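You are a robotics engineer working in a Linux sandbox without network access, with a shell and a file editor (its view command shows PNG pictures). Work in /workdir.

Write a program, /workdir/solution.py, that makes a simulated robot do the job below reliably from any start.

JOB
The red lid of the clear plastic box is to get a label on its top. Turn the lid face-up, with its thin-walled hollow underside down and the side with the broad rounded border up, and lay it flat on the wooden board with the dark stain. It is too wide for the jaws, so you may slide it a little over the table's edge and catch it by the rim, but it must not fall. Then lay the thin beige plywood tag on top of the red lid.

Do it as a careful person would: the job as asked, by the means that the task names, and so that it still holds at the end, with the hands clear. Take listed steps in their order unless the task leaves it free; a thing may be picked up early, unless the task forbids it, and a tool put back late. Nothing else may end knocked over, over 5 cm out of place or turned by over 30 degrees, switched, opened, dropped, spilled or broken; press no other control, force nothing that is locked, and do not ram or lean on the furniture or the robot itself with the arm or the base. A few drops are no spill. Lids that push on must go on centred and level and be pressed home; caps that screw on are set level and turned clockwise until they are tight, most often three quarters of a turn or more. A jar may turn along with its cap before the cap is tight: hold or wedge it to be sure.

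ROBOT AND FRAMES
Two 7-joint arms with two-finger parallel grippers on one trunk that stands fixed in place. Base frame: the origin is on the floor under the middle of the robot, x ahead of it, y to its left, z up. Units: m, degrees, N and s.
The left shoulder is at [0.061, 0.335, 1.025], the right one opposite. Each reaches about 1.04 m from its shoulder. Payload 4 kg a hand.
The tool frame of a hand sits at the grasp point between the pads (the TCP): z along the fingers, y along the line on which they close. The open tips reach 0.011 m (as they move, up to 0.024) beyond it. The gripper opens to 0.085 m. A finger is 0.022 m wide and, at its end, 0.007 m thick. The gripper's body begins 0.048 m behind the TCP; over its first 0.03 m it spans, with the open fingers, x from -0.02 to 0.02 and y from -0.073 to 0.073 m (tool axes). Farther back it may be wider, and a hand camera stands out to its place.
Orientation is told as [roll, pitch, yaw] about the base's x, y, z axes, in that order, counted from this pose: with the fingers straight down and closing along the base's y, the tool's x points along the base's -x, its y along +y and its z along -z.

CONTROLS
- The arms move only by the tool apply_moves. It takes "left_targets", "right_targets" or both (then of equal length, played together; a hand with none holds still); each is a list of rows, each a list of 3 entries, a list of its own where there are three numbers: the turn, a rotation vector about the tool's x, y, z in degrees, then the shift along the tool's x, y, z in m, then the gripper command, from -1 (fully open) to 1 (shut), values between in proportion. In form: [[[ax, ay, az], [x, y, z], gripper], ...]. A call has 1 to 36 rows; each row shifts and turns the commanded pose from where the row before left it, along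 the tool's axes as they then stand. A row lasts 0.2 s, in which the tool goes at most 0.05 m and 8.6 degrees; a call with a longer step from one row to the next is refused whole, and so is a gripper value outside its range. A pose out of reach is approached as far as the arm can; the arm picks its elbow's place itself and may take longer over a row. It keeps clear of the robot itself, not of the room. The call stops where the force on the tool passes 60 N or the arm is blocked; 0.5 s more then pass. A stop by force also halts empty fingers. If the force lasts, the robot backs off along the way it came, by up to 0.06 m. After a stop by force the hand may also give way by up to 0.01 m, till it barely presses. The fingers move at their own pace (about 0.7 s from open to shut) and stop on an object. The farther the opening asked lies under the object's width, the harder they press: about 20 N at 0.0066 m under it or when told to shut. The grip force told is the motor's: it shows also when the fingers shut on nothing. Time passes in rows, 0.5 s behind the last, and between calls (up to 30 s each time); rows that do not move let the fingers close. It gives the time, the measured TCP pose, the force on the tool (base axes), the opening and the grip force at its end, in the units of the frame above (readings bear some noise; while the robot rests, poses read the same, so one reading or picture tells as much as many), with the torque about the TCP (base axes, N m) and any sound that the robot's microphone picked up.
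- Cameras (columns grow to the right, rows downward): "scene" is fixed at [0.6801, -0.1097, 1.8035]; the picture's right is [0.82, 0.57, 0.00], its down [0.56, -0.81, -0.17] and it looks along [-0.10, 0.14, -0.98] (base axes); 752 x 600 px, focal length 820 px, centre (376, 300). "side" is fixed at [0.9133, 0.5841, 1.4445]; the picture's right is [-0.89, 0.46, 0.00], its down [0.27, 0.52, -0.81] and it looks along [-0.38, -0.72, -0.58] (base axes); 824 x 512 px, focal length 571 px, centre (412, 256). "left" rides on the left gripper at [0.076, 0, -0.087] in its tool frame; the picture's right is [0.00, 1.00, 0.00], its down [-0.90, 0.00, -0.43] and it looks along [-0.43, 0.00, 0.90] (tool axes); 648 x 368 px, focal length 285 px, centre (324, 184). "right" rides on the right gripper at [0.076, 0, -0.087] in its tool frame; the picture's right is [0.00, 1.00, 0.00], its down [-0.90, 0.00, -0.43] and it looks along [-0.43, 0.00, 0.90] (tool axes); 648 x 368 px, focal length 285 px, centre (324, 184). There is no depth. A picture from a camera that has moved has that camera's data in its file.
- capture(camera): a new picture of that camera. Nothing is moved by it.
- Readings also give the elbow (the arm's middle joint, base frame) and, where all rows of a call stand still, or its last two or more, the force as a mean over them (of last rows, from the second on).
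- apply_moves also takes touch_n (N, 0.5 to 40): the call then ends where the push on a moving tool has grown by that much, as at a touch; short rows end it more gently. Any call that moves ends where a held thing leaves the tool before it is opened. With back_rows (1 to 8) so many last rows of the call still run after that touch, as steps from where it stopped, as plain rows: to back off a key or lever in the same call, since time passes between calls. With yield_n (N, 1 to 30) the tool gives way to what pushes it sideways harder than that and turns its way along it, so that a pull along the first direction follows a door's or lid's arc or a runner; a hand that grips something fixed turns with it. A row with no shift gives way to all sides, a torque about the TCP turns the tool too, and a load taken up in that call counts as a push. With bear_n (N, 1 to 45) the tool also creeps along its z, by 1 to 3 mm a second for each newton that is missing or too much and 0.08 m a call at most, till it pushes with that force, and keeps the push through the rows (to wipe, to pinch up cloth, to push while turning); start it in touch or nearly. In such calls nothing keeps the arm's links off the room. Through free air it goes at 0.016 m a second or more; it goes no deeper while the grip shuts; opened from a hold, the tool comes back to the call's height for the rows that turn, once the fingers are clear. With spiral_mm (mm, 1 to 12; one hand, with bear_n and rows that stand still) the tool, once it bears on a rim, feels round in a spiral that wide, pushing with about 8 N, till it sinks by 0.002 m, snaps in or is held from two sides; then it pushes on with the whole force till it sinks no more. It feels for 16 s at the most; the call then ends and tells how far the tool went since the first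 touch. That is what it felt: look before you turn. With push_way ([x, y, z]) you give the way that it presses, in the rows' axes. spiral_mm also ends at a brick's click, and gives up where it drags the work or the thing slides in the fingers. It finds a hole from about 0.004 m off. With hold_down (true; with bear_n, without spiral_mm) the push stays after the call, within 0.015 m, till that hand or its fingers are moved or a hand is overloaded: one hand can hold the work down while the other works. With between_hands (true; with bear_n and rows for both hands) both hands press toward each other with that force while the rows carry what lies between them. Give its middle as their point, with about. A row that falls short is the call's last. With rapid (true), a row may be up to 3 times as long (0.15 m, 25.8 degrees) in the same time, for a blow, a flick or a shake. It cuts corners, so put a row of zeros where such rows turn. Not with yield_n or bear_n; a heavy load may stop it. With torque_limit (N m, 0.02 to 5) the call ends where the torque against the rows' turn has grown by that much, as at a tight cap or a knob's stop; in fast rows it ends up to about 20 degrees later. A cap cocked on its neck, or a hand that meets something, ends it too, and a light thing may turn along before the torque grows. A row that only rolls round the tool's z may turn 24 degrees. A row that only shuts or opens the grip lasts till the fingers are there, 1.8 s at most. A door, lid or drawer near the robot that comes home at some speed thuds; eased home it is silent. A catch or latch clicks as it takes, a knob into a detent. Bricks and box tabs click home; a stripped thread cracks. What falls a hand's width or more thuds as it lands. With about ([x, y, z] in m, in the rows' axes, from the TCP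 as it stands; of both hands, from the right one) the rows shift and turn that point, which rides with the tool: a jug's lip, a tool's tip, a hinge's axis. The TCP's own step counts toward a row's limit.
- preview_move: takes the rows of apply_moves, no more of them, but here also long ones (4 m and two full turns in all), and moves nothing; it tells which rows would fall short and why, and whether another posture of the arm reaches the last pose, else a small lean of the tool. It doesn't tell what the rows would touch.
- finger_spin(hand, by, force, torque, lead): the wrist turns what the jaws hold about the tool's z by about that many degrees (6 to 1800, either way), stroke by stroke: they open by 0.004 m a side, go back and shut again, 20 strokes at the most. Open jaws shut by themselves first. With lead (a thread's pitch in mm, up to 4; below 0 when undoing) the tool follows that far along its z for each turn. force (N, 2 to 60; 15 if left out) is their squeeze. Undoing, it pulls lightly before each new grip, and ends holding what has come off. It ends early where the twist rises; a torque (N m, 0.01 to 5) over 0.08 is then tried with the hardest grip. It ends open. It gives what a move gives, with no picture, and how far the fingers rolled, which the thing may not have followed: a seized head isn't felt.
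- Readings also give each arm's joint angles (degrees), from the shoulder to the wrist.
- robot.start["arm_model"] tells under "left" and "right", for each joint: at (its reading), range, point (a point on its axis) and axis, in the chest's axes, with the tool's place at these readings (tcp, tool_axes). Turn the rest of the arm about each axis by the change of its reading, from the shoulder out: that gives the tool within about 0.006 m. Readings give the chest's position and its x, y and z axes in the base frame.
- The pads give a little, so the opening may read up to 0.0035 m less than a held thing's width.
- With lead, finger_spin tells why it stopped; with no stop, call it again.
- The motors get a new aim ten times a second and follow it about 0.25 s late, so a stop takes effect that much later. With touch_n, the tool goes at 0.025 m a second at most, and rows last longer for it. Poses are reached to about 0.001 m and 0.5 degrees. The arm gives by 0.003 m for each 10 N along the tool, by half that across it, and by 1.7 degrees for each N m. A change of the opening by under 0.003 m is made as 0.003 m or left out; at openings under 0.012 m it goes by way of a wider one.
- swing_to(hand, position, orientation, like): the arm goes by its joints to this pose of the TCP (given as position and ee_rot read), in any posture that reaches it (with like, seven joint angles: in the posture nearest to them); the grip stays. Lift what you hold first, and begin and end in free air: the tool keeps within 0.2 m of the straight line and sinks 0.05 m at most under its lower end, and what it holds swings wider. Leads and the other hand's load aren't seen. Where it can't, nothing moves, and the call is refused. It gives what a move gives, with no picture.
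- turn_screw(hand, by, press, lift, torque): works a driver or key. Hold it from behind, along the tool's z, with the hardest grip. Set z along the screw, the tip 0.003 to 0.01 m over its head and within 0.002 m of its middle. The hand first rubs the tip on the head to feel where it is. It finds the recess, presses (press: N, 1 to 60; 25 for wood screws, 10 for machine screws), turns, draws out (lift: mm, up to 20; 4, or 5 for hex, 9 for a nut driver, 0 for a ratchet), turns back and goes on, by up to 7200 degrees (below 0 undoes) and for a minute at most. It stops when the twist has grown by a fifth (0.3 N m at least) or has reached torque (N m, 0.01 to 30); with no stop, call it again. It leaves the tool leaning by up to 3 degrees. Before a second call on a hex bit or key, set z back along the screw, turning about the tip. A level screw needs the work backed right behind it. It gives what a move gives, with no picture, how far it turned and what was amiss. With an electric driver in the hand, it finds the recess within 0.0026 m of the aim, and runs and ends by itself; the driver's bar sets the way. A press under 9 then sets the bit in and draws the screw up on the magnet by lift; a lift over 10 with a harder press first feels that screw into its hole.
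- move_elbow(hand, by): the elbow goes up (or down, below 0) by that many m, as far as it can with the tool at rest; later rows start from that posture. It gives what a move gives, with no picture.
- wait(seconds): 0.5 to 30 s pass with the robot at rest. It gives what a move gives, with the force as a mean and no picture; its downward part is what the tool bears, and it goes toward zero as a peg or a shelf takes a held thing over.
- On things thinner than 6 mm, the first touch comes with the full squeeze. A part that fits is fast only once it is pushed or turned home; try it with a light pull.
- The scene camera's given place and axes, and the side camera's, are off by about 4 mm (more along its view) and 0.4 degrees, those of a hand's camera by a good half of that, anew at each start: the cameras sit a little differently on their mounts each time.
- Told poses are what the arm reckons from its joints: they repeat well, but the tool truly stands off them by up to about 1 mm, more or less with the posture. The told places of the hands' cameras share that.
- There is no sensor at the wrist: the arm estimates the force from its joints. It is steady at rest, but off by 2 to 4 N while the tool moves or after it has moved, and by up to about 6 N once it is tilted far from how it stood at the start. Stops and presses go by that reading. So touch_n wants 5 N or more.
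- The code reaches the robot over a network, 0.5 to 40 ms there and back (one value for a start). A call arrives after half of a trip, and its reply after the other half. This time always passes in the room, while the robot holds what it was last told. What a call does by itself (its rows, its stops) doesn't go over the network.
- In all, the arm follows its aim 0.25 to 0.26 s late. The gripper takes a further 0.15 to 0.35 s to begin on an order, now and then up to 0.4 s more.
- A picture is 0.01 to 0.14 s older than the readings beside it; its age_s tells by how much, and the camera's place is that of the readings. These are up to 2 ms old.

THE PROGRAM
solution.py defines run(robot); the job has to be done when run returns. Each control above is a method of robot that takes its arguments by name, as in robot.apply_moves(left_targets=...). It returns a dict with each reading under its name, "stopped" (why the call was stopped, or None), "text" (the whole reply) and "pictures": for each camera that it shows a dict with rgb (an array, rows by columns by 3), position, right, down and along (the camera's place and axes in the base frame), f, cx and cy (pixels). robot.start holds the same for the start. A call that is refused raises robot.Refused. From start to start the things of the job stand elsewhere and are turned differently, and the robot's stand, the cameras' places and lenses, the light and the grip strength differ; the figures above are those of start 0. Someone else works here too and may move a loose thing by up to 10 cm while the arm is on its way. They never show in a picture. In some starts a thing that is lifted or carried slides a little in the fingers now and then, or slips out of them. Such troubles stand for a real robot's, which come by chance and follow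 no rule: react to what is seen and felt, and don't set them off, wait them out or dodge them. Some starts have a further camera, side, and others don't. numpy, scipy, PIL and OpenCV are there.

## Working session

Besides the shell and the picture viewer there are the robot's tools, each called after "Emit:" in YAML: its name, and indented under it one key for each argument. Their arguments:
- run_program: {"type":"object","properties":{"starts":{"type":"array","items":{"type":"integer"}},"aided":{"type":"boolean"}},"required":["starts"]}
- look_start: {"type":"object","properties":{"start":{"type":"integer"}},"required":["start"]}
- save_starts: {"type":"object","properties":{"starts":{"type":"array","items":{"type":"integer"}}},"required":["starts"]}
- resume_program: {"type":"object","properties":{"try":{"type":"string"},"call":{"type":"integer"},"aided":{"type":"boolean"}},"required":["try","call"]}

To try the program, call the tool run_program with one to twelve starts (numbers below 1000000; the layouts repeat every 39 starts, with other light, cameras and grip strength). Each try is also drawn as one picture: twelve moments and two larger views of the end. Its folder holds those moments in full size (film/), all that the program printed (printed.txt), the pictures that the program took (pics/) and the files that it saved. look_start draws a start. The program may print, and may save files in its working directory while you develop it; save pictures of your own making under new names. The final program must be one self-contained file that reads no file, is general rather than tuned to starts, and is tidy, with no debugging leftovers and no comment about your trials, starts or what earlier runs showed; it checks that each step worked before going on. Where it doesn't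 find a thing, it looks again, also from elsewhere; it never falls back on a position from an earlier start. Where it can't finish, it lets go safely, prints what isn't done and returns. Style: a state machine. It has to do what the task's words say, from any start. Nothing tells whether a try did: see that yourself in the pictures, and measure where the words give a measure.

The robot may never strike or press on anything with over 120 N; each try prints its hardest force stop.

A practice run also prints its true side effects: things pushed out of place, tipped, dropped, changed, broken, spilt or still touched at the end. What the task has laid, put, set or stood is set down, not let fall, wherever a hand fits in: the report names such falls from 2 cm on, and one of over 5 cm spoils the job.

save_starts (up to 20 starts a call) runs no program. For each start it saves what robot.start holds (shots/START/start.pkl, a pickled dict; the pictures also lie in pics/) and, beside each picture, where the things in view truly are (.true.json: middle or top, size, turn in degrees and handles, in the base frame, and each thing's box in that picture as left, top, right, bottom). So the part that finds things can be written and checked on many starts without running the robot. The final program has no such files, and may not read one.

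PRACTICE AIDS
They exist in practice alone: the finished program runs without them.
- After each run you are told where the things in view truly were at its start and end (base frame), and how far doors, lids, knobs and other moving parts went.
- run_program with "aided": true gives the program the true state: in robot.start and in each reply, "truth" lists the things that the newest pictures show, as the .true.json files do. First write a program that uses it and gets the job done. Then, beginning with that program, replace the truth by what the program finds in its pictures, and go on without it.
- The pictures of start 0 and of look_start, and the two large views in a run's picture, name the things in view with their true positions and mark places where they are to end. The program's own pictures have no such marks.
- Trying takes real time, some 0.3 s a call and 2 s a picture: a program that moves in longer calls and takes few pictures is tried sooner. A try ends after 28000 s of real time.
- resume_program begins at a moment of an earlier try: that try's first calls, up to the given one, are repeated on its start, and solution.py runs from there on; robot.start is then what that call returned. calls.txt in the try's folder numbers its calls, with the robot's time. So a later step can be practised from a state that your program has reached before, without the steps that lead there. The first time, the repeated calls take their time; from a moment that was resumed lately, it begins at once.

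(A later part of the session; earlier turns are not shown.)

```bash
cd /workdir; cat src/e_arm.py src/z_debug.py
```

```text
# ------------------------------------------------------------------ the arms

class Setback(Exception):
    """A step did not work; the job takes stock and goes on from what it finds."""


@dataclass
class Hold:
    """What a hand holds, where in the tool frame, and how."""
    shape: Shape
    pose: np.ndarray
    widths: tuple           # the openings that show it to be still there
    release: float          # the opening that lets it go
    from_above: bool = True


class Arm:
    def __init__(self, robot, readings, name):
        self.robot, self.readings, self.name = robot, readings, name
        self.side = 1 if name == "left" else -1
        self.goal = self.pose
        self.opening = FULL_OPENING
        self.hold = None

    @property
    def pose(self):
        turned = Rotation.from_euler("xyz", self.readings[self.name + "_ee_rot"], degrees=True)
        return pose_of(self.readings[self.name + "_position"], turned.as_matrix() @ FINGERS_DOWN)

    @property
    def joints(self):
        return np.array(self.readings[self.name + "_joint angles"], float)

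    @property
    def width(self):
        return self.readings[self.name + "_width"]

    def balls(self):
        return np.vstack([place_balls(self.pose, hand_balls(self.width)), forward(self.side, self.joints[None])[2][0]])

    def holds(self):
        return self.hold is not None and self.hold.widths[0] < self.width < self.hold.widths[1]

    def check_hold(self):
        if self.hold and not self.holds():
            raise Setback(f"the {self.hold.shape.name} is not in the {self.name} hand")

    def _play(self, poses, step, spin, **options):
        """Runs straight from pose to pose and returns why the arm was stopped, if it was."""
        command = float(np.clip(1 - 2 * self.opening / FULL_OPENING, -1, 1))
        rows = []
        for pose in poses:
            distance, angle = gap(self.goal, pose)
            count = max(1, math.ceil(max(distance / step, angle / spin)))
            axes, shift = self.goal[:3, :3], (pose[:3, 3] - self.goal[:3, 3]) / count
            twist = Rotation.from_matrix(axes.T @ pose[:3, :3]).as_rotvec() / count
            for _ in range(count):
                rows.append([np.degrees(twist).tolist(), (axes.T @ shift).tolist(), command])
                axes = axes @ cv2.Rodrigues(twist)[0]
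            self.goal = pose
        for first in range(0, len(rows), 36):
            self.readings.update(self.robot.apply_moves(**{self.name + "_targets": rows[first:first + 36]}, **options))
            if self.readings["stopped"]:
                DEBUG("stop", self.name, self.readings["stopped"][:150])
                return self.readings["stopped"]
        return None

    def move(self, *poses, step=0.035, spin=7.0):
        """A move through free air, which is checked to have arrived."""
        stopped = self._play([*poses, poses[-1]], step, spin)
        if not stopped and near(self.pose, self.goal, 0.02, 8) and not near(self.pose, self.goal, 0.003, 1.5):
            DEBUG("correct", gap(self.pose, self.goal))
            self.goal = self.pose
            stopped = self._play([poses[-1]] * 2, step, spin)
        if stopped or not near(self.pose, self.goal, 0.02, 8):
            self.goal = self.pose
            raise Setback(f"the {self.name} arm did not arrive: {stopped or 'it fell short'}")
        self.check_hold()

    def feel(self, pose, beyond):
        """Goes slowly to the pose and a little beyond, until it touches.

        Returns how far short of the pose the touch came (below 0: beyond it), or None if there was none.
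        """
        way = unit(pose[:3, 3] - self.goal[:3, 3])
        if not self._play([shifted(pose, beyond * way)], 0.003, 2.0, touch_n=6):
            return None
        short = float((pose[:3, 3] - self.pose[:3, 3]) @ way)
        self.goal = shifted(pose, -short * way)
        DEBUG("touch short %.4f" % short)
        return short

    def grip(self, opening):
        self.opening = opening
        self._play([self.goal], 1, 1)

    def take(self, hold, opening):
        self.grip(opening)
        self.hold = hold
        DEBUG("take", hold.shape.name, self.width, self.readings[self.name + "_grasp_force"])
        self.check_hold()

    def let_go(self):
        hold, self.hold = self.hold, None
        self.grip(hold.release)

    def enter(self, route, direct=False):
        """Goes to the start of a planned route."""
        if direct:
            return self.move(route.poses[0], step=0.025, spin=6.0)
        raised, stage = aloft(self.side, self.goal), aloft(self.side, route.poses[0])
        if route.joints is None:
            return self.move(raised, stage, route.poses[0])
        self.move(raised)
        self.swing(stage, route.joints)
        return self.move(route.poses[0])

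    def swing(self, pose, joints):
        angles = Rotation.from_matrix(pose[:3, :3] @ FINGERS_DOWN).as_euler("xyz", degrees=True)
        try:
            self.readings.update(self.robot.swing_to(hand=self.name, position=pose[:3, 3].tolist(),
                                                     orientation=angles.tolist(), like=joints.tolist()))
        except self.robot.Refused as refusal:
            raise Setback(f"the {self.name} arm cannot swing there: {refusal}") from refusal
        DEBUG("swing", self.name, np.round(self.joints - joints))
        self.goal = pose if near(self.pose, pose, 0.005, 2) else self.pose
        if self.readings["stopped"]:
            raise Setback(f"the {self.name} arm was stopped: {self.readings['stopped']}")



_log = []
def DEBUG(*a):
    def f(x):
        if isinstance(x, np.ndarray) and x.shape == (4, 4):
            return "[%.4f %.4f %.4f yaw %.1f tilt %.1f]" % (*x[:3, 3], heading_of(x[:3, 0]), math.degrees(math.acos(np.clip(x[2, 2], -1, 1))))
        if isinstance(x, np.ndarray): return str(np.round(x, 4).tolist())
        if isinstance(x, (tuple, list)): return "(" + ",".join(f(y) for y in x) + ")"
        if isinstance(x, (float, np.floating)): return "%.4g" % x
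        return str(x)
    with open("log.txt", "a") as o: o.write(" ".join(f(x) for x in a) + "\n")
_print = print
def print(*a):
    DEBUG("PRINT", *a); _print(*a)
_view = Job.view
def _v(self, camera):
    rep = self.robot.capture(camera=camera)
    if "truth" in rep:
        t = rep["truth"]; t = t["things"] if isinstance(t, dict) else t
        DEBUG("  truth", camera, [(x["name"][:5], x["centre"], x.get("yaw"), x.get("tilt")) for x in t if x.get("size",[0])[0] in (0.17,0.15,0.08)])
        import pickle, os
        pickle.dump(dict(truth=t, cam=camera, t=self.readings["t"], pic=rep["pictures"][camera]), open("cap%03d.pkl" % len(_log), "wb"))
    else: DEBUG("  view", camera, self.readings["t"])
    _log.append(1)
    class R:
        def capture(s, camera): return rep
    r, self.robot = self.robot, R()
    try: return _view(self, camera)
    finally: self.robot = r
Job.view = _v
```

```bash
cd /workdir; cat src/f_job.py
```

```text
# ------------------------------------------------------------------ the job

class State(Enum):
    SURVEY = auto()
    PINCH_LID = auto()
    HAND_OVER = auto()
    TURN_LID = auto()
    SET_LID_DOWN = auto()
    SHIFT_LID = auto()
    PICK_TAG = auto()
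    DRAG_TAG = auto()
    LAY_TAG = auto()
    RECOVER = auto()
    GIVE_UP = auto()
    DONE = auto()


MOST_VISITS = {State.SURVEY: 24, State.RECOVER: 12}
LOOKOUTS = [(0.62, 0.0), (0.82, 0.15), (0.60, 0.30), (0.62, -0.32), (0.85, -0.25), (0.90, 0.05)]
BARE_TABLE = Shape("table", 0.3, 0.3, 0.014, 0.01)


class Job:
    def __init__(self, robot):
        self.robot = robot
        self.readings = dict(robot.start)
        self.arms = [Arm(robot, self.readings, name) for name in ("left", "right")]
        self.taker, self.giver = self.arms
        self.places = {}                # where the things on the table were last seen
        self.overview = None            # the scene camera's picture at the last survey
        self.lid_ok = self.tag_ok = False
        self.lid_turned = False

    def run(self):
        handlers = {
            State.SURVEY: self.survey, State.PINCH_LID: self.pinch_lid, State.HAND_OVER: self.hand_over,
            State.TURN_LID: self.turn_lid, State.SET_LID_DOWN: self.set_lid_down, State.SHIFT_LID: self.shift_lid,
            State.PICK_TAG: self.pick_tag, State.DRAG_TAG: self.drag_tag, State.LAY_TAG: self.lay_tag,
            State.RECOVER: self.recover,
        }
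        state, visits = State.SURVEY, Counter()
        while state not in (State.DONE, State.GIVE_UP):
            visits[state] += 1
            if visits[state] > MOST_VISITS.get(state, 3):
                break
            DEBUG("STATE", state.name)
            try:
                state = handlers[state]()
            except Setback as setback:
                print(f"{state.name}: {setback}")
                state = State.RECOVER
        if state is State.DONE:
            print("Done: the lid lies face-up on the board and the tag lies on the lid.")
        else:
            self.give_up()

    # ---- seeing

    def view(self, camera):
        picture = self.robot.capture(camera=camera)["pictures"][camera]
        view = View(picture, on_hand=camera != "scene")
        if JAR in self.places:
            view.hide(JAR, self.places[JAR], (BOARD, TAG, BOX))
        return view

    def note_obstacles(self, views):
        """Updates where the jar and the clear box stand."""
        for shape, height, least in ((JAR, JAR.height, 0.9), (BOX, 0.7 * BOX.height, 1.2)):
            score, x, y, yaw = search(shape, views, TABLE + height, count=1)[0]
            DEBUG("obstacle", shape.name, round(score, 2), round(x, 3), round(y, 3), yaw)
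            if score > least:
                self.places[shape] = shape.resting(x, y, yaw)
                for view in views if shape is JAR else ():
                    view.hide(JAR, self.places[JAR], (BOARD, TAG, BOX))

    def floor_under(self, shape, point):
        """The height of what the thing lies on if its middle is at this point."""
        for below, dip in ((LID, LID_RECESS), (BOARD, 0.0))[(TAG, LID, BOARD).index(shape):]:
            if below in self.places:
                middle = self.places[below][2, 3]
                if below.distance(self.places[below], np.array([*point[:2], middle])) < 0:
                    return middle + below.height / 2 - dip
        return TABLE

    def spot(self, shape, views, around=None):
        """Notes where the views show the thing, and tells whether they do."""
        pose = locate(shape, views, TABLE if around is None else self.floor_under(shape, around), around)
        if pose is not None:
            DEBUG("free", pose)
            floor = self.floor_under(shape, pose[:2, 3])
            if tilt_of(pose) < 5:
                pose = shape.resting(*pose[:2, 3], heading_of(pose[:3, 0]), floor)
            elif floor == TABLE:
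                pose = shifted(pose, (TABLE - transform(pose, shape.outline(-shape.height / 2, -0.002))[:, 2].min()) * Z)
            pose = track(shape, views, pose)
        if pose is not None:
            self.places[shape] = pose
            DEBUG("spot", shape.name, pose)
        return pose is not None

    def look_at(self, point, distance, arms=None, extra=()):
        """Brings a free hand's camera over the point and returns that arm, or None if none gets there."""
        for arm in sorted(arms or self.arms, key=lambda arm: -arm.side * point[1]):
            route = plan(arm.side, arm.joints, look_routes(arm.side, point, distance),
                         self.room(arm, FULL_OPENING, extra=extra))
            if route:
                arm.opening = FULL_OPENING
                arm.enter(route)
                return arm
        return None

    def inspect(self, shape):
        """Finds the thing from close by, looking from other places too; returns the view that showed it."""
        lookouts = [np.array([x, y, TABLE]) for x, y in LOOKOUTS]
        while shape in self.places or lookouts:
            known = self.places.get(shape)
            point = lookouts.pop(0) if known is None else known[:3, 3]
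            arm = self.look_at(point, 0.4 if known is None else 0.27)
            views = [self.view(arm.name)] if arm else []
            if arm:
                self.park(arm)
            self.places.pop(shape, None)
            if views and self.spot(shape, views, None if known is None else point):
                if known is not None:
                    return views[0]
        raise Setback(f"the {shape.name} is not to be seen")

    def refresh(self, shape, views):
        """Looks whether the thing is still in its place, and else finds it nearby."""
        pose = track(shape, views, self.places[shape])
        if pose is not None:
            self.places[shape] = pose
            DEBUG("track", shape.name, pose)
        elif shape is LID or not self.spot(shape, views + [self.view("scene")], self.places[shape][:3, 3]):
            raise Setback(f"the {shape.name} is no longer where it was")

    def refresh_hold(self, arm, views):
        """Measures how the lid sits in the hand, since it may have slid."""
        lid = track(LID, views, arm.pose @ arm.hold.pose, IN_HAND)
        if lid is None:
            lid = track(LID, views, arm.pose @ arm.hold.pose, 3 * np.array(IN_HAND))
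        if lid is not None:
            DEBUG("hold", lid, gap(np.linalg.inv(arm.pose) @ lid, arm.hold.pose))
            arm.hold.pose = np.linalg.inv(arm.pose) @ lid

    # ---- moving

    def other(self, arm):
        return self.arms[arm is self.arms[0]]

    def room(self, arm, opening, touched=(), extra=()):
        blocks = {TRUNK: TRUNK.resting(0, 0, 0, floor=0), **self.places}
        return Room(blocks, np.vstack([self.other(arm).balls(), *extra]), opening, touched)

    def park(self, arm):
        pose = forward(arm.side, PARK_JOINTS[None])[0][0]
        arm.opening = FULL_OPENING
        if not near(arm.pose, pose, 0.01, 3):
            route = plan(arm.side, arm.joints, [Route([pose])], self.room(arm, FULL_OPENING))
            arm.enter(route or Route([pose], joints=PARK_JOINTS))

    def approach(self, arm, make_routes, make_room, look, planned=None):
        """Goes to the start of the best route and looks again from there, until the thing has stayed put."""
        for _ in range(4):
            route = planned
            if route is None and arm.hold:
                route = plan(arm.side, arm.joints, make_routes(), make_room(), direct=True)
            direct = route is not None and planned is None
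            route, planned = route or plan(arm.side, arm.joints, make_routes(), make_room()), None
            if route is None:
                raise Setback(f"the {arm.name} arm finds no free way")
            DEBUG("route", arm.name, round(route.cost, 2), "direct" if direct else "", route.poses[1])
            arm.enter(route, direct)
            look()
            routes = [route for route in make_routes() if near(route.poses[0], arm.goal, 0.015, 6)]
            for route in routes:
                route.cost = gap(route.poses[0], arm.goal)[1]
            route = plan(arm.side, arm.joints, routes, make_room(), direct=True)
            if route:
                arm.move(route.poses[0])
                return route
        raise Setback("the things do not stay where they were seen")

    def lower(self, arm, pose, beyond, early):
        """Comes down on the pose by touch; backs away if the touch is too early or there is none."""
        start = arm.goal
        way = unit(pose[:3, 3] - start[:3, 3])
        short = arm.feel(pose, beyond)
        if short is None or short > early:
            arm.move(start)
            raise Setback("nothing was felt where expected" if short is None else "something is in the way")
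        return way

    def free_place(self, around):
        """The (x, y) near around where the table is clear of the other things."""
        points = np.array([[x, y, TABLE] for x, y in product(np.arange(0.60, 0.73, 0.03), np.arange(-0.3, 0.35, 0.03))])
        space = np.min([np.ones(len(points))] + [shape.distance(pose, points) for shape, pose in self.places.items()], 0)
        return points[np.argmax(np.minimum(space, 0.13) - 0.1 * np.linalg.norm(points - around, axis=1)), :2]

    def release_lid(self, route):
        """Sets down the lid that is held across its thickness, from the start of its route."""
        arm = self.taker
        _, seated, low, out, away = route.poses
        short = arm.feel(seated, 0.0)
        if short is not None and short > 0.008:
            arm.move(route.poses[0])
            raise Setback("something is in the lid's way")
        self.places[LID] = arm.pose @ arm.hold.pose
        arm.let_go()
        arm.move(low, step=0.006, spin=3.0)
        arm.move(out, step=0.003)
        arm.move(away)

    def put_down(self, arm):
        """Lays what the hand holds on a free part of the table."""
        hold = arm.hold
        x, y = self.free_place(arm.pose[:3, 3])
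        upside_down = turn(X, 180 * ((arm.pose @ hold.pose)[2, 2] < 0))
        if hold.from_above:
            routes = lowering_routes(hold.pose @ upside_down, hold.shape.resting(x, y, 0))
        else:
            table = BARE_TABLE.resting(x, y, 0, TABLE - BARE_TABLE.height)
            routes = set_down_routes(hold.pose @ upside_down, BARE_TABLE, table)
        room = self.room(arm, hold.release)
        direct = plan(arm.side, arm.joints, routes, room, direct=True)
        route = direct or plan(arm.side, arm.joints, routes, room)
        if route:
            arm.enter(route, direct is not None)
        if route and not hold.from_above:
            return self.release_lid(route)
        arm.feel(route.poses[1] if route else shifted(arm.goal, (TABLE - arm.goal[2, 3]) * Z), 0.01)
        arm.let_go()
        return arm.move(shifted(arm.goal, 0.08 * Z))

    # ---- the states

    def survey(self):
        """Looks at the table with the hands clear, and decides what is left to do."""
        for arm in sorted(self.arms, key=lambda arm: -arm.pose[2, 3]):
            self.park(arm)
        self.places = {}
        views = [self.view(camera) for camera in ("scene", "left", "right")]
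        self.overview = views[0]
        self.note_obstacles(views)
        for shape in (BOARD, LID, TAG):
            self.spot(shape, views)
        if BOARD not in self.places and LID not in self.places:
            self.inspect(BOARD)
        rough = self.places.get(LID)
        close = self.inspect(LID)
        if rough is not None and near(rough, self.places[LID], 0.025, 181):
            self.spot(LID, views + [close], rough[:3, 3])
        lid = self.places[LID]
        DEBUG("rim", rim_contrast(close, lid), self.lid_turned)
        self.lid_ok = self.tag_ok = False
        if not self.lid_turned:
            self.places[LID] = lid @ turn(X, 180)
            if BOARD not in self.places:
                self.inspect(BOARD)
            return State.PINCH_LID
        offset = lid[:2, 3] - self.places[BOARD][:2, 3] if BOARD in self.places else np.zeros(2)
        DEBUG("lid offset", offset, tilt_of(lid), lid[2, 3])
        self.lid_ok = True
        if self.spot(TAG, [close], lid[:3, 3]) and self.floor_under(TAG, self.places[TAG][:2, 3]) > TABLE + 0.02:
            self.tag_ok = True
            return State.DONE
        return State.PICK_TAG

    def pinch_lid(self):
        """One hand waits at the meeting place; the other lifts the lid by its wall and brings it there."""
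        options = []
        for taker in self.arms:
            giver, meeting = self.other(taker), meeting_pose(taker.side)
            routes = [Route(turning.poses + setting.poses, setting.cost, turning.held, 1)
                      for turning in turn_routes(meeting)
                      for setting in set_down_routes(turning.held, BOARD, self.places[BOARD])]
            room = self.room(taker, RELEASE_OPENING, (BOARD, TAG))
            del room.blocks[LID]
            taking = plan(taker.side, taker.joints, routes, room)
            if taking:
                waiting = place_balls(taking.poses[0], hand_balls(TAKE_OPENING))
                giving = plan(giver.side, giver.joints, pinch_routes(self.places[LID], meeting),
                              self.room(giver, PINCH_OPENING, (LID, TAG), [waiting]))
                if giving:
                    options.append((taking.cost + giving.cost - 0.4 * taker.side, taker.side, taker, taking))
        if not options:
            raise Setback("no way is found to take the lid and set it down")
        _, _, self.taker, self.taking = min(options)
        taker = self.taker
        giver = self.giver = self.other(taker)
        taker.opening, giver.opening = TAKE_OPENING, PINCH_OPENING
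        taker.enter(self.taking)
        route = self.approach(giver, lambda: pinch_routes(self.places[LID], meeting_pose(taker.side)),
                              lambda: self.room(giver, PINCH_OPENING, (LID, TAG)),
                              lambda: self.refresh(LID, [self.view(giver.name)]))
        _, grasp, lifted, raised, passing, *_ = route.poses
        if tilt_of(self.places[LID]) < 20:
            self.lower(giver, grasp, 0.008, 0.007)
            giver.move(backed(giver.goal, 0.0015))
        else:
            giver.move(backed(grasp, 0.002), step=0.008)
        giver.take(Hold(LID, route.held, (0.001, 0.006), PINCH_OPENING), 0.0)
        del self.places[LID]
        giver.move(lifted, step=0.008)
        giver.move(raised, passing, step=0.025, spin=5.0)
        return State.HAND_OVER

    def hand_over(self):
        """The waiting hand grips the lid's free end across its thickness, and the other lets go."""
        giver, taker = self.giver, self.taker
        self.refresh_hold(giver, [self.view(giver.name), self.view("scene")])
        lid = giver.pose @ giver.hold.pose
        grip = min((take_pose(lid, flip) for flip in (1, -1)), key=lambda pose: gap(pose, taker.goal)[1])
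        taker.move(backed(grip, 0.045))
        giver.check_hold()
        taker.move(grip, step=0.012)
        taker.take(Hold(LID, np.linalg.inv(grip) @ lid, (0.012, 0.021), RELEASE_OPENING, from_above=False), 0.0)
        giver.let_go()
        giver.move(shifted(giver.goal, 0.03 * Z), shifted(giver.goal, 0.13 * Z), step=0.02)
        taker.check_hold()
        return State.TURN_LID

    def turn_lid(self):
        """The free hand goes to watch the board while the other rolls the lid over."""
        taker = self.taker
        way = [place_balls(pose, hand_balls(RELEASE_OPENING)) for pose in self.taking.poses[1:]]
        lid = [[*(taker.pose @ taker.hold.pose)[:3, 3], 0.09]]
        if not self.look_at(self.places[BOARD][:3, 3], 0.38, [self.giver], way + [lid]):
            self.park(self.giver)
        if (taker.pose @ taker.hold.pose)[2, 2] < 0:
            grip = taker.goal
            roll = 90 * np.sign(grip[2, 1])
            taker.move(grip @ turn(Z, roll), grip @ turn(Z, 2 * roll))
        self.lid_turned = True
        return State.SET_LID_DOWN

    def set_lid_down(self):
        taker = self.taker

        def look():
            views = [self.view(self.giver.name), self.view("scene")]
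            self.refresh_hold(taker, views)
            self.refresh(BOARD, views)

        self.release_lid(self.approach(taker, lambda: set_down_routes(taker.hold.pose, BOARD, self.places[BOARD]),
                                       lambda: self.room(taker, RELEASE_OPENING, (BOARD, TAG)), look))
        return State.SURVEY

    def shift_lid(self):
        return State.GIVE_UP

    def pick_tag(self):
        """Pinches the tag by its long edges, where a hand can get at it that way."""
        self.inspect(TAG)

        def routes():
            return tag_routes(self.places[TAG], self.places[LID])

        options = [(plan(arm.side, arm.joints, routes(), self.room(arm, TAG_OPENING, (TAG, LID))), arm)
                   for arm in self.arms]
        route, arm = min(options, key=lambda option: option[0].cost if option[0] else np.inf)
        DEBUG("tag costs", [o[0] and round(o[0].cost, 2) for o in options])
        if route is None or route.cost > 3:
            return State.DRAG_TAG
        arm.opening = TAG_OPENING
        route = self.approach(arm, routes, lambda: self.room(arm, TAG_OPENING, (TAG, LID)),
                              lambda: self.refresh(TAG, [self.view(arm.name)]), route)
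        arm.move(shifted(route.poses[1], 0.012 * Z), step=0.02)
        self.lower(arm, route.poses[1], 0.005, 0.002)
        arm.move(backed(arm.goal, tip_reach(TAG.width) - tip_reach(TAG_OPENING)))
        arm.take(Hold(TAG, np.linalg.inv(route.poses[1]) @ self.places[TAG], (0.046, 0.054), TAG_RELEASE_OPENING), 0.043)
        del self.places[TAG]
        arm.move(shifted(arm.goal, 0.01 * Z), route.poses[2], step=0.015)
        return State.LAY_TAG

    def drag_tag(self):
        """Draws the tag with the fingertips to where it can be pinched."""
        tag = self.places[TAG]
        shifts = []
        for heading, length in product(range(0, 360, 15), (0.06, 0.12, 0.18)):
            shift = length * direction(heading)
            way = tag[:3, 3] + np.linspace(0.4, 1, 6)[:, None] * shift
            space = np.min([shape.distance(pose, way) for shape, pose in self.places.items() if shape is not TAG], 0)
            around = np.vstack([transform(shifted(tag, share * shift), TAG.outline(0, 0.005)[::7]) for share in (0.5, 0.75, 1)])
            outside = TAG.distance(tag, around) > 0.005
            bare = self.overview.sample(self.overview.mat, self.overview.project(around))[outside].mean()
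            far = np.linalg.norm(way[-1, :2] - [0.66, 0.1])
            if space.min() > 0.035 and way[-1, 0] > 0.56:
                shifts.append((10 * far + 25 * max(0.10 - space[-1], 0) + 2 * (1 - bare), heading, length))
        for _, heading, length in sorted(shifts)[:8]:
            shift = length * direction(heading)
            options = [(plan(arm.side, arm.joints, drag_routes(arm.side, tag, shift), self.room(arm, DRAG_OPENING, (TAG,))), arm)
                       for arm in self.arms]
            route, arm = min(options, key=lambda option: option[0].cost if option[0] else np.inf)
            if route:
                break
        else:
            raise Setback("no hand gets at the tag")
        arm.opening = DRAG_OPENING
        route = self.approach(arm, lambda: drag_routes(arm.side, self.places[TAG], shift),
                              lambda: self.room(arm, DRAG_OPENING, (TAG,)),
                              lambda: self.refresh(TAG, [self.view(arm.name)]), route)
        arm.move(shifted(route.poses[1], 0.012 * Z), step=0.02)
        self.lower(arm, route.poses[1], 0.005, 0.005)
        pressed = shifted(arm.goal, -0.002 * Z)
        arm._play([pressed, shifted(pressed, shift)], 0.008, 4)
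        arm.move(shifted(arm.goal, 0.06 * Z))
        self.places[TAG] = shifted(self.places[TAG], 0.9 * shift)
        self.park(arm)
        return State.PICK_TAG

    def lay_tag(self):
        arm = next(arm for arm in self.arms if arm.hold)
        route = self.approach(arm, lambda: lay_routes(arm.hold.pose, self.places[LID]),
                              lambda: self.room(arm, TAG_RELEASE_OPENING, (LID,)),
                              lambda: self.refresh(LID, [self.view(arm.name), self.view("scene")]))
        arm.move(shifted(route.poses[1], 0.02 * Z), step=0.015)
        self.lower(arm, route.poses[1], 0.006, 0.008)
        arm.move(shifted(arm.goal, 0.001 * Z))
        arm.let_go()
        arm.move(shifted(arm.goal, 0.015 * Z), route.poses[2], step=0.01)
        return State.SURVEY

    def recover(self):
        """Empties the hands, so that the next survey starts afresh."""
        for arm in self.arms:
            if arm.hold and not arm.holds():
                arm.let_go()
        for arm in (self.giver, self.taker):
            if arm.hold and self.other(arm).hold:
                arm.let_go()
            if not arm.hold:
                arm.move(shifted(arm.goal, 0.05 * Z))
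                self.park(arm)
        for arm in self.arms:
            if arm.hold:
                self.put_down(arm)
        return State.SURVEY

    def give_up(self):
        try:
            self.recover()
            for arm in self.arms:
                self.park(arm)
        except Setback as setback:
            print(f"The hands could not be cleared: {setback}")
        if not self.lid_ok:
            print("Not done: the lid does not lie face-up and flat on the board.")
        if not self.tag_ok:
            print("Not done: the tag does not lie on the lid.")


def run(robot):
    Job(robot).run()
```

View /workdir/start0/pics/000_scene.png

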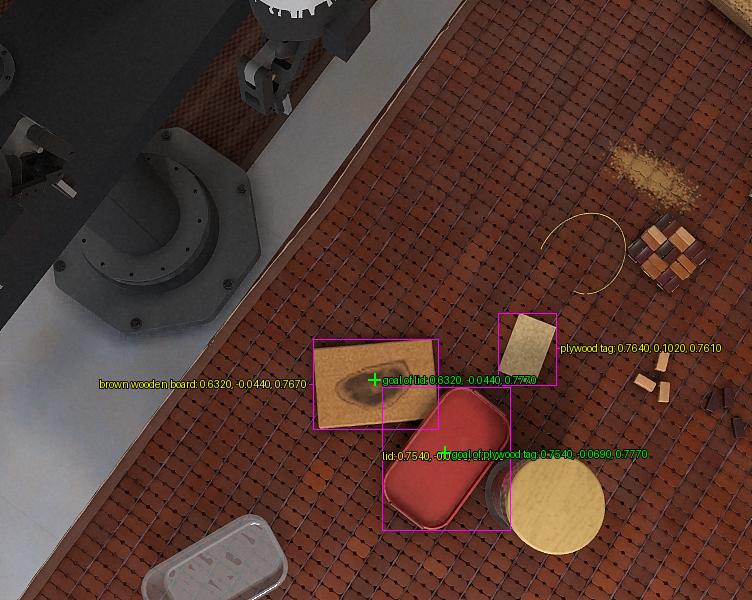

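```bash
cd /workdir; ls; ls runs; ls runs/014_start2 | head -40; head -90 runs/014_start2/log.txt; cat dev/ld.py; cat dev/tp1.py
```

```text
build.sh
dev
mont.py
ov.py
ov2.py
pics
runs
shots
solution.py
src
start0
v
003_start2
004_start2
005_start2
006_start2
007_start2
008_start2
009_start2
010_start2
011_start2
012_start2
013_start2
014_start2
calls.txt
cap000.pkl
cap001.pkl
cap002.pkl
cap003.pkl
cap004.pkl
cap005.pkl
cap006.pkl
cap007.pkl
cap008.pkl
cap009.pkl
cap010.pkl
cap011.pkl
cap012.pkl
cap013.pkl
cap014.pkl
cap015.pkl
cap016.pkl
cap017.pkl
cap018.pkl
cap019.pkl
cap020.pkl
cap021.pkl
cap022.pkl
cap023.pkl
cap024.pkl
cap025.pkl
cap026.pkl
cap027.pkl
cap028.pkl
cap029.pkl
cap030.pkl
cap031.pkl
cap032.pkl
cap033.pkl
cap034.pkl
cap035.pkl
cap036.pkl
cap037.pkl
cap038.pkl
STATE SURVEY
swing left [0.0, -1.0, 0.0, 1.0, 0.0, 0.0, 0.0]
swing right [0.0, -1.0, 0.0, 1.0, 0.0, 0.0, 0.0]
  truth scene ((lid,(0.753,-0.1,0.768),-92,180),(brown,(0.508,0.165,0.767),-45,0),(plywo,(0.77,0.093,0.761),139,0))
  truth left ((lid,(0.753,-0.1,0.768),-92,180),(brown,(0.508,0.165,0.767),-45,0),(plywo,(0.77,0.093,0.761),139,0))
  truth right ((lid,(0.753,-0.1,0.768),-92,180),(brown,(0.508,0.165,0.767),-45,0),(plywo,(0.77,0.093,0.761),139,0))
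obstacle jar 1.79 0.865 -0.095 0
obstacle box 1.29 0.59 -0.163 127.5
locate board ((0.91,0.93),(0.45,0.44),(0.4,0.33))
free [0.5106 0.1656 0.7667 yaw 135.0 tilt 0.1]
spot board [0.5105 0.1657 0.7667 yaw 135.0 tilt 0.1]
locate lid ((0.95,1))
free [0.7575 -0.0965 0.7684 yaw 87.7 tilt 1.2]
spot lid [0.7577 -0.0972 0.7684 yaw 87.5 tilt 0.0]
locate tag ((1,1),(0.52,0.4),(0.08,0.03))
free [0.7746 0.0952 0.7616 yaw 139.2 tilt 0.1]
spot tag [0.7741 0.0949 0.7616 yaw 139.1 tilt 0.1]
  truth right ((lid,(0.753,-0.1,0.768),-92,180),(brown,(0.508,0.165,0.767),-45,0),(plywo,(0.77,0.093,0.761),139,0))
locate lid ((0.89,0.89))
free [0.7533 -0.1022 0.7754 yaw 87.5 tilt 4.7]
spot lid [0.7522 -0.1017 0.7696 yaw 87.1 tilt 0.0]
locate lid ((0.94,1))
free [0.7534 -0.0997 0.7766 yaw 87.2 tilt 2.0]
spot lid [0.7536 -0.1008 0.7694 yaw 87.3 tilt 0.0]
rim 0.3713 False
STATE PINCH_LID
swing left [0.0, 1.0, 0.0, -1.0, 0.0, -0.0, -0.0]
route right 0.4  [0.7550 -0.1836 0.7925 yaw -2.7 tilt 170.0]
  truth right ((lid,(0.753,-0.1,0.768),-92,180),(brown,(0.508,0.165,0.767),-45,0),(plywo,(0.77,0.093,0.761),139,0))
track lid [0.7554 -0.1022 0.7704 yaw 87.7 tilt 179.9]
stop right stopped in row 23 (right hand): the force on the tool changed by as much as was asked; the commanded pose now lies on the row's line, as far along as 
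touch short -0.0013
take lid 0.0033 33.1
STATE HAND_OVER
  truth right ((lid,(0.6,0.02,0.907),-70,179),(brown,(0.508,0.165,0.767),-45,0),(plywo,(0.77,0.093,0.761),139,0))
  truth scene ((lid,(0.6,0.02,0.907),-70,179),(brown,(0.508,0.165,0.767),-45,0),(plywo,(0.77,0.093,0.761),139,0))
hold [0.6014 0.0181 0.9083 yaw 109.3 tilt 179.2] (0.002676,1.001)
take lid 0.0168 37.9
STATE TURN_LID
STATE SET_LID_DOWN
route left 0.13 direct [0.4805 0.2480 0.8368 yaw 20.0 tilt 108.0]
  truth right ((lid,(0.509,0.166,0.858),-71,19),(brown,(0.508,0.165,0.767),-45,0),(plywo,(0.77,0.093,0.761),139,0))
  truth scene ((lid,(0.509,0.166,0.858),-71,19),(brown,(0.508,0.165,0.767),-45,0),(plywo,(0.77,0.093,0.761),139,0))
hold [0.5102 0.1663 0.8587 yaw 109.0 tilt 17.8] (0.002556,0.925)
track board [0.5099 0.1648 0.7667 yaw 135.2 tilt 0.1]
STATE SURVEY
swing right [-1.0, -2.0, -2.0, 1.0, 1.0, -0.0, -1.0]
swing left [-0.0, -1.0, -0.0, 1.0, 1.0, -0.0, -0.0]
  truth scene ((lid,(0.508,0.163,0.782),-70,0),(brown,(0.508,0.165,0.767),-45,0),(plywo,(0.77,0.093,0.761),139,0))
  truth left ((lid,(0.508,0.163,0.782),-70,0),(brown,(0.508,0.165,0.767),-45,0),(plywo,(0.77,0.093,0.761),139,0))
  truth right ((lid,(0.508,0.163,0.782),-70,0),(brown,(0.508,0.165,0.767),-45,0),(plywo,(0.77,0.093,0.761),139,0))
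obstacle jar 1.79 0.865 -0.095 0
obstacle box 1.28 0.59 -0.163 127.5
locate board ((0.44,0.41),(0.4,0.33))
locate lid ((0.98,1))
free [0.5101 0.1628 0.7865 yaw 109.8 tilt 4.2]
spot lid [0.5096 0.1659 0.7695 yaw 109.4 tilt 0.0]
locate tag ((1,1),(0.53,0.4),(0.09,0.03))
free [0.7746 0.0953 0.7616 yaw 139.2 tilt 0.1]
spot tag [0.7743 0.0950 0.7616 yaw 139.2 tilt 0.1]
  truth left ((lid,(0.508,0.163,0.782),-70,0),(brown,(0.508,0.165,0.767),-45,0),(plywo,(0.77,0.093,0.761),139,0))
locate lid ((0.99,0.99),(0.56,0.54))
free [0.5081 0.1624 0.7879 yaw 110.1 tilt 3.5]
  truth left ((lid,(0.508,0.163,0.782),-70,0),(brown,(0.508,0.165,0.767),-45,0),(plywo,(0.77,0.093,0.761),139,0))
locate lid ((1,0.77))
free [0.5087 0.1628 0.7838 yaw 109.7 tilt 4.1]
spot lid [0.5085 0.1644 0.7688 yaw 108.3 tilt 0.0]
  truth left ((lid,(0.508,0.163,0.782),-70,0),(brown,(0.508,0.165,0.767),-45,0),(plywo,(0.77,0.093,0.761),139,0))
locate lid ((0.99,0.99),(0.59,0.57))
free [0.5080 0.1627 0.7876 yaw 110.0 tilt 3.3]
  truth left ((lid,(0.508,0.163,0.782),-70,0),(brown,(0.508,0.165,0.767),-45,0),(plywo,(0.77,0.093,0.761),139,0))
locate lid ()
  truth left ((lid,(0.508,0.163,0.782),-70,0),(brown,(0.508,0.165,0.767),-45,0),(plywo,(0.77,0.093,0.761),139,0))
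locate lid ((0.95,0.78))
free [0.5077 0.1638 0.7846 yaw 110.6 tilt 4.6]
spot lid [0.5051 0.1627 0.7687 yaw 110.9 tilt 0.0]
  truth left ((lid,(0.508,0.163,0.782),-70,0),(brown,(0.508,0.165,0.767),-45,0),(plywo,(0.77,0.093,0.761),139,0))
locate lid ((0.99,0.99),(0.57,0.55))
free [0.5081 0.1625 0.7876 yaw 110.2 tilt 3.2]
  truth right ((lid,(0.508,0.163,0.782),-70,0),(brown,(0.508,0.165,0.767),-45,0),(plywo,(0.77,0.093,0.761),139,0))
locate lid ()
  truth right ((lid,(0.508,0.163,0.782),-70,0),(brown,(0.508,0.165,0.767),-45,0),(plywo,(0.77,0.093,0.761),139,0))
locate lid ()
  truth left ((lid,(0.508,0.163,0.782),-70,0),(brown,(0.508,0.165,0.767),-45,0),(plywo,(0.77,0.093,0.761),139,0))
locate lid ()
PRINT SURVEY: the lid is not to be seen
STATE RECOVER
swing right [-0.0, -1.0, -1.0, 1.0, 1.0, -0.0, -0.0]
swing left [0.0, -1.0, 0.0, 1.0, 0.0, 0.0, 0.0]
STATE SURVEY
import sys,pickle,json,glob,time
exec(''.join(open(f).read() for f in sorted(glob.glob('/workdir/src/[a-d]_*.py'))))
def DEBUG(*a): pass
np.set_printoptions(precision=3,suppress=True,linewidth=200)
SZ={0.17:LID,0.15:BOARD,0.08:TAG}
def load(f):
    d=pickle.load(open(f,'rb')); v=View(d['pic'],d['cam']!='scene'); v.on_hand=d['cam']!='scene'; v.rgb=d['pic']['rgb']; T={}
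    for t in d['truth']:
        sh=SZ.get(t.get('size',[0])[0])
        if sh and 'yaw' in t: T[sh]=pose_of(t['centre'])@turn(Z,t['yaw'])@turn(X,t['tilt']); 
    return v,T
def overlay(v,sh,poses,k=3,size=(330,220)):
    im=(255*(v.rgb[...,::-1]/255.)**.7).astype(np.uint8); ev=cv2.cvtColor(((v.evidence[sh]+1)*127).clip(0,255).astype(np.uint8),cv2.COLOR_GRAY2BGR)
    c=v.project(poses[0][:3,3]); o=np.round(c-np.array(size)/2); outs=[]
    for I in(im,ev):
        M=np.array([[k,0,-o[0]*k],[0,k,-o[1]*k]],float); J=cv2.warpAffine(I,M,(size[0]*k,size[1]*k))
        for p,col in zip(poses,[(0,255,0),(255,255,0),(0,0,255)]):
            for q in (v.project(silhouette(sh,p,v)[0])-o)*k: cv2.circle(J,tuple(np.round(q).astype(int).tolist()),1,col,-1)
        outs.append(J)
    return np.hstack(outs)
import sys,pickle,json,glob,time
exec(open('src/a_geom.py').read()+open('src/b_vision.py').read())
def truth(s):
    th={}
    for f in glob.glob(f'/workdir/shots/{s}/pics/*.true.json'):
        for t in json.load(open(f))['things']:
            th['jarlid' if t['size'][0]==0.1 else t['name']]=t
    return th
NM={LID:'lid',BOARD:'brown wooden board',TAG:'plywood tag',BOX:'lidded box',JAR:'jarlid'}
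if __name__=='__main__':
  for s in range(39):
    d=pickle.load(open(f'shots/{s}/start.pkl','rb'));th=truth(s)
    V=[View(d['pictures'][c],False) for c in sys.argv[1].split(',')]
    out='%2d'%s; t0=time.time()
    for sh in (JAR,LID,BOARD,TAG,BOX):
        F=search(sh,V,TABLE+sh.height*(1 if sh in(JAR,TAG,BOARD) else 0.7))
        sc,x,y,yaw=F[0]; p=sh.resting(x,y,yaw); t=th.get(NM[sh])
        out+=' |%s %.2f/%.2f'%(sh.name[:3],sc,F[1][0])
        if sh in (LID,BOARD,TAG):
            g=fit(sh,V,p,[.01,.01,.001,.1,.1,10]); p=g.pose; out+=' s%.2f,%.2f'%(g.support,g.seen)
        if t: out+=' e%2.0f'%(1000*np.hypot(*(p[:2,3]-t['centre'][:2])))+(' %3.0f'%((heading_of(p[:3,0])-t['yaw']+90)%180-90) if sh is not JAR else '')
        elif sh is BOX or sh is JAR: out+=' (%.2f %.2f)'%(x,y)
        if sh is JAR:
            for v in V: v.hide(JAR,p,(BOARD,TAG,BOX))
        if sh is BOARD:
            for v in V: v.hide(BOARD,p,(TAG,))
    print(out,'%.1fs'%(time.time()-t0))
```

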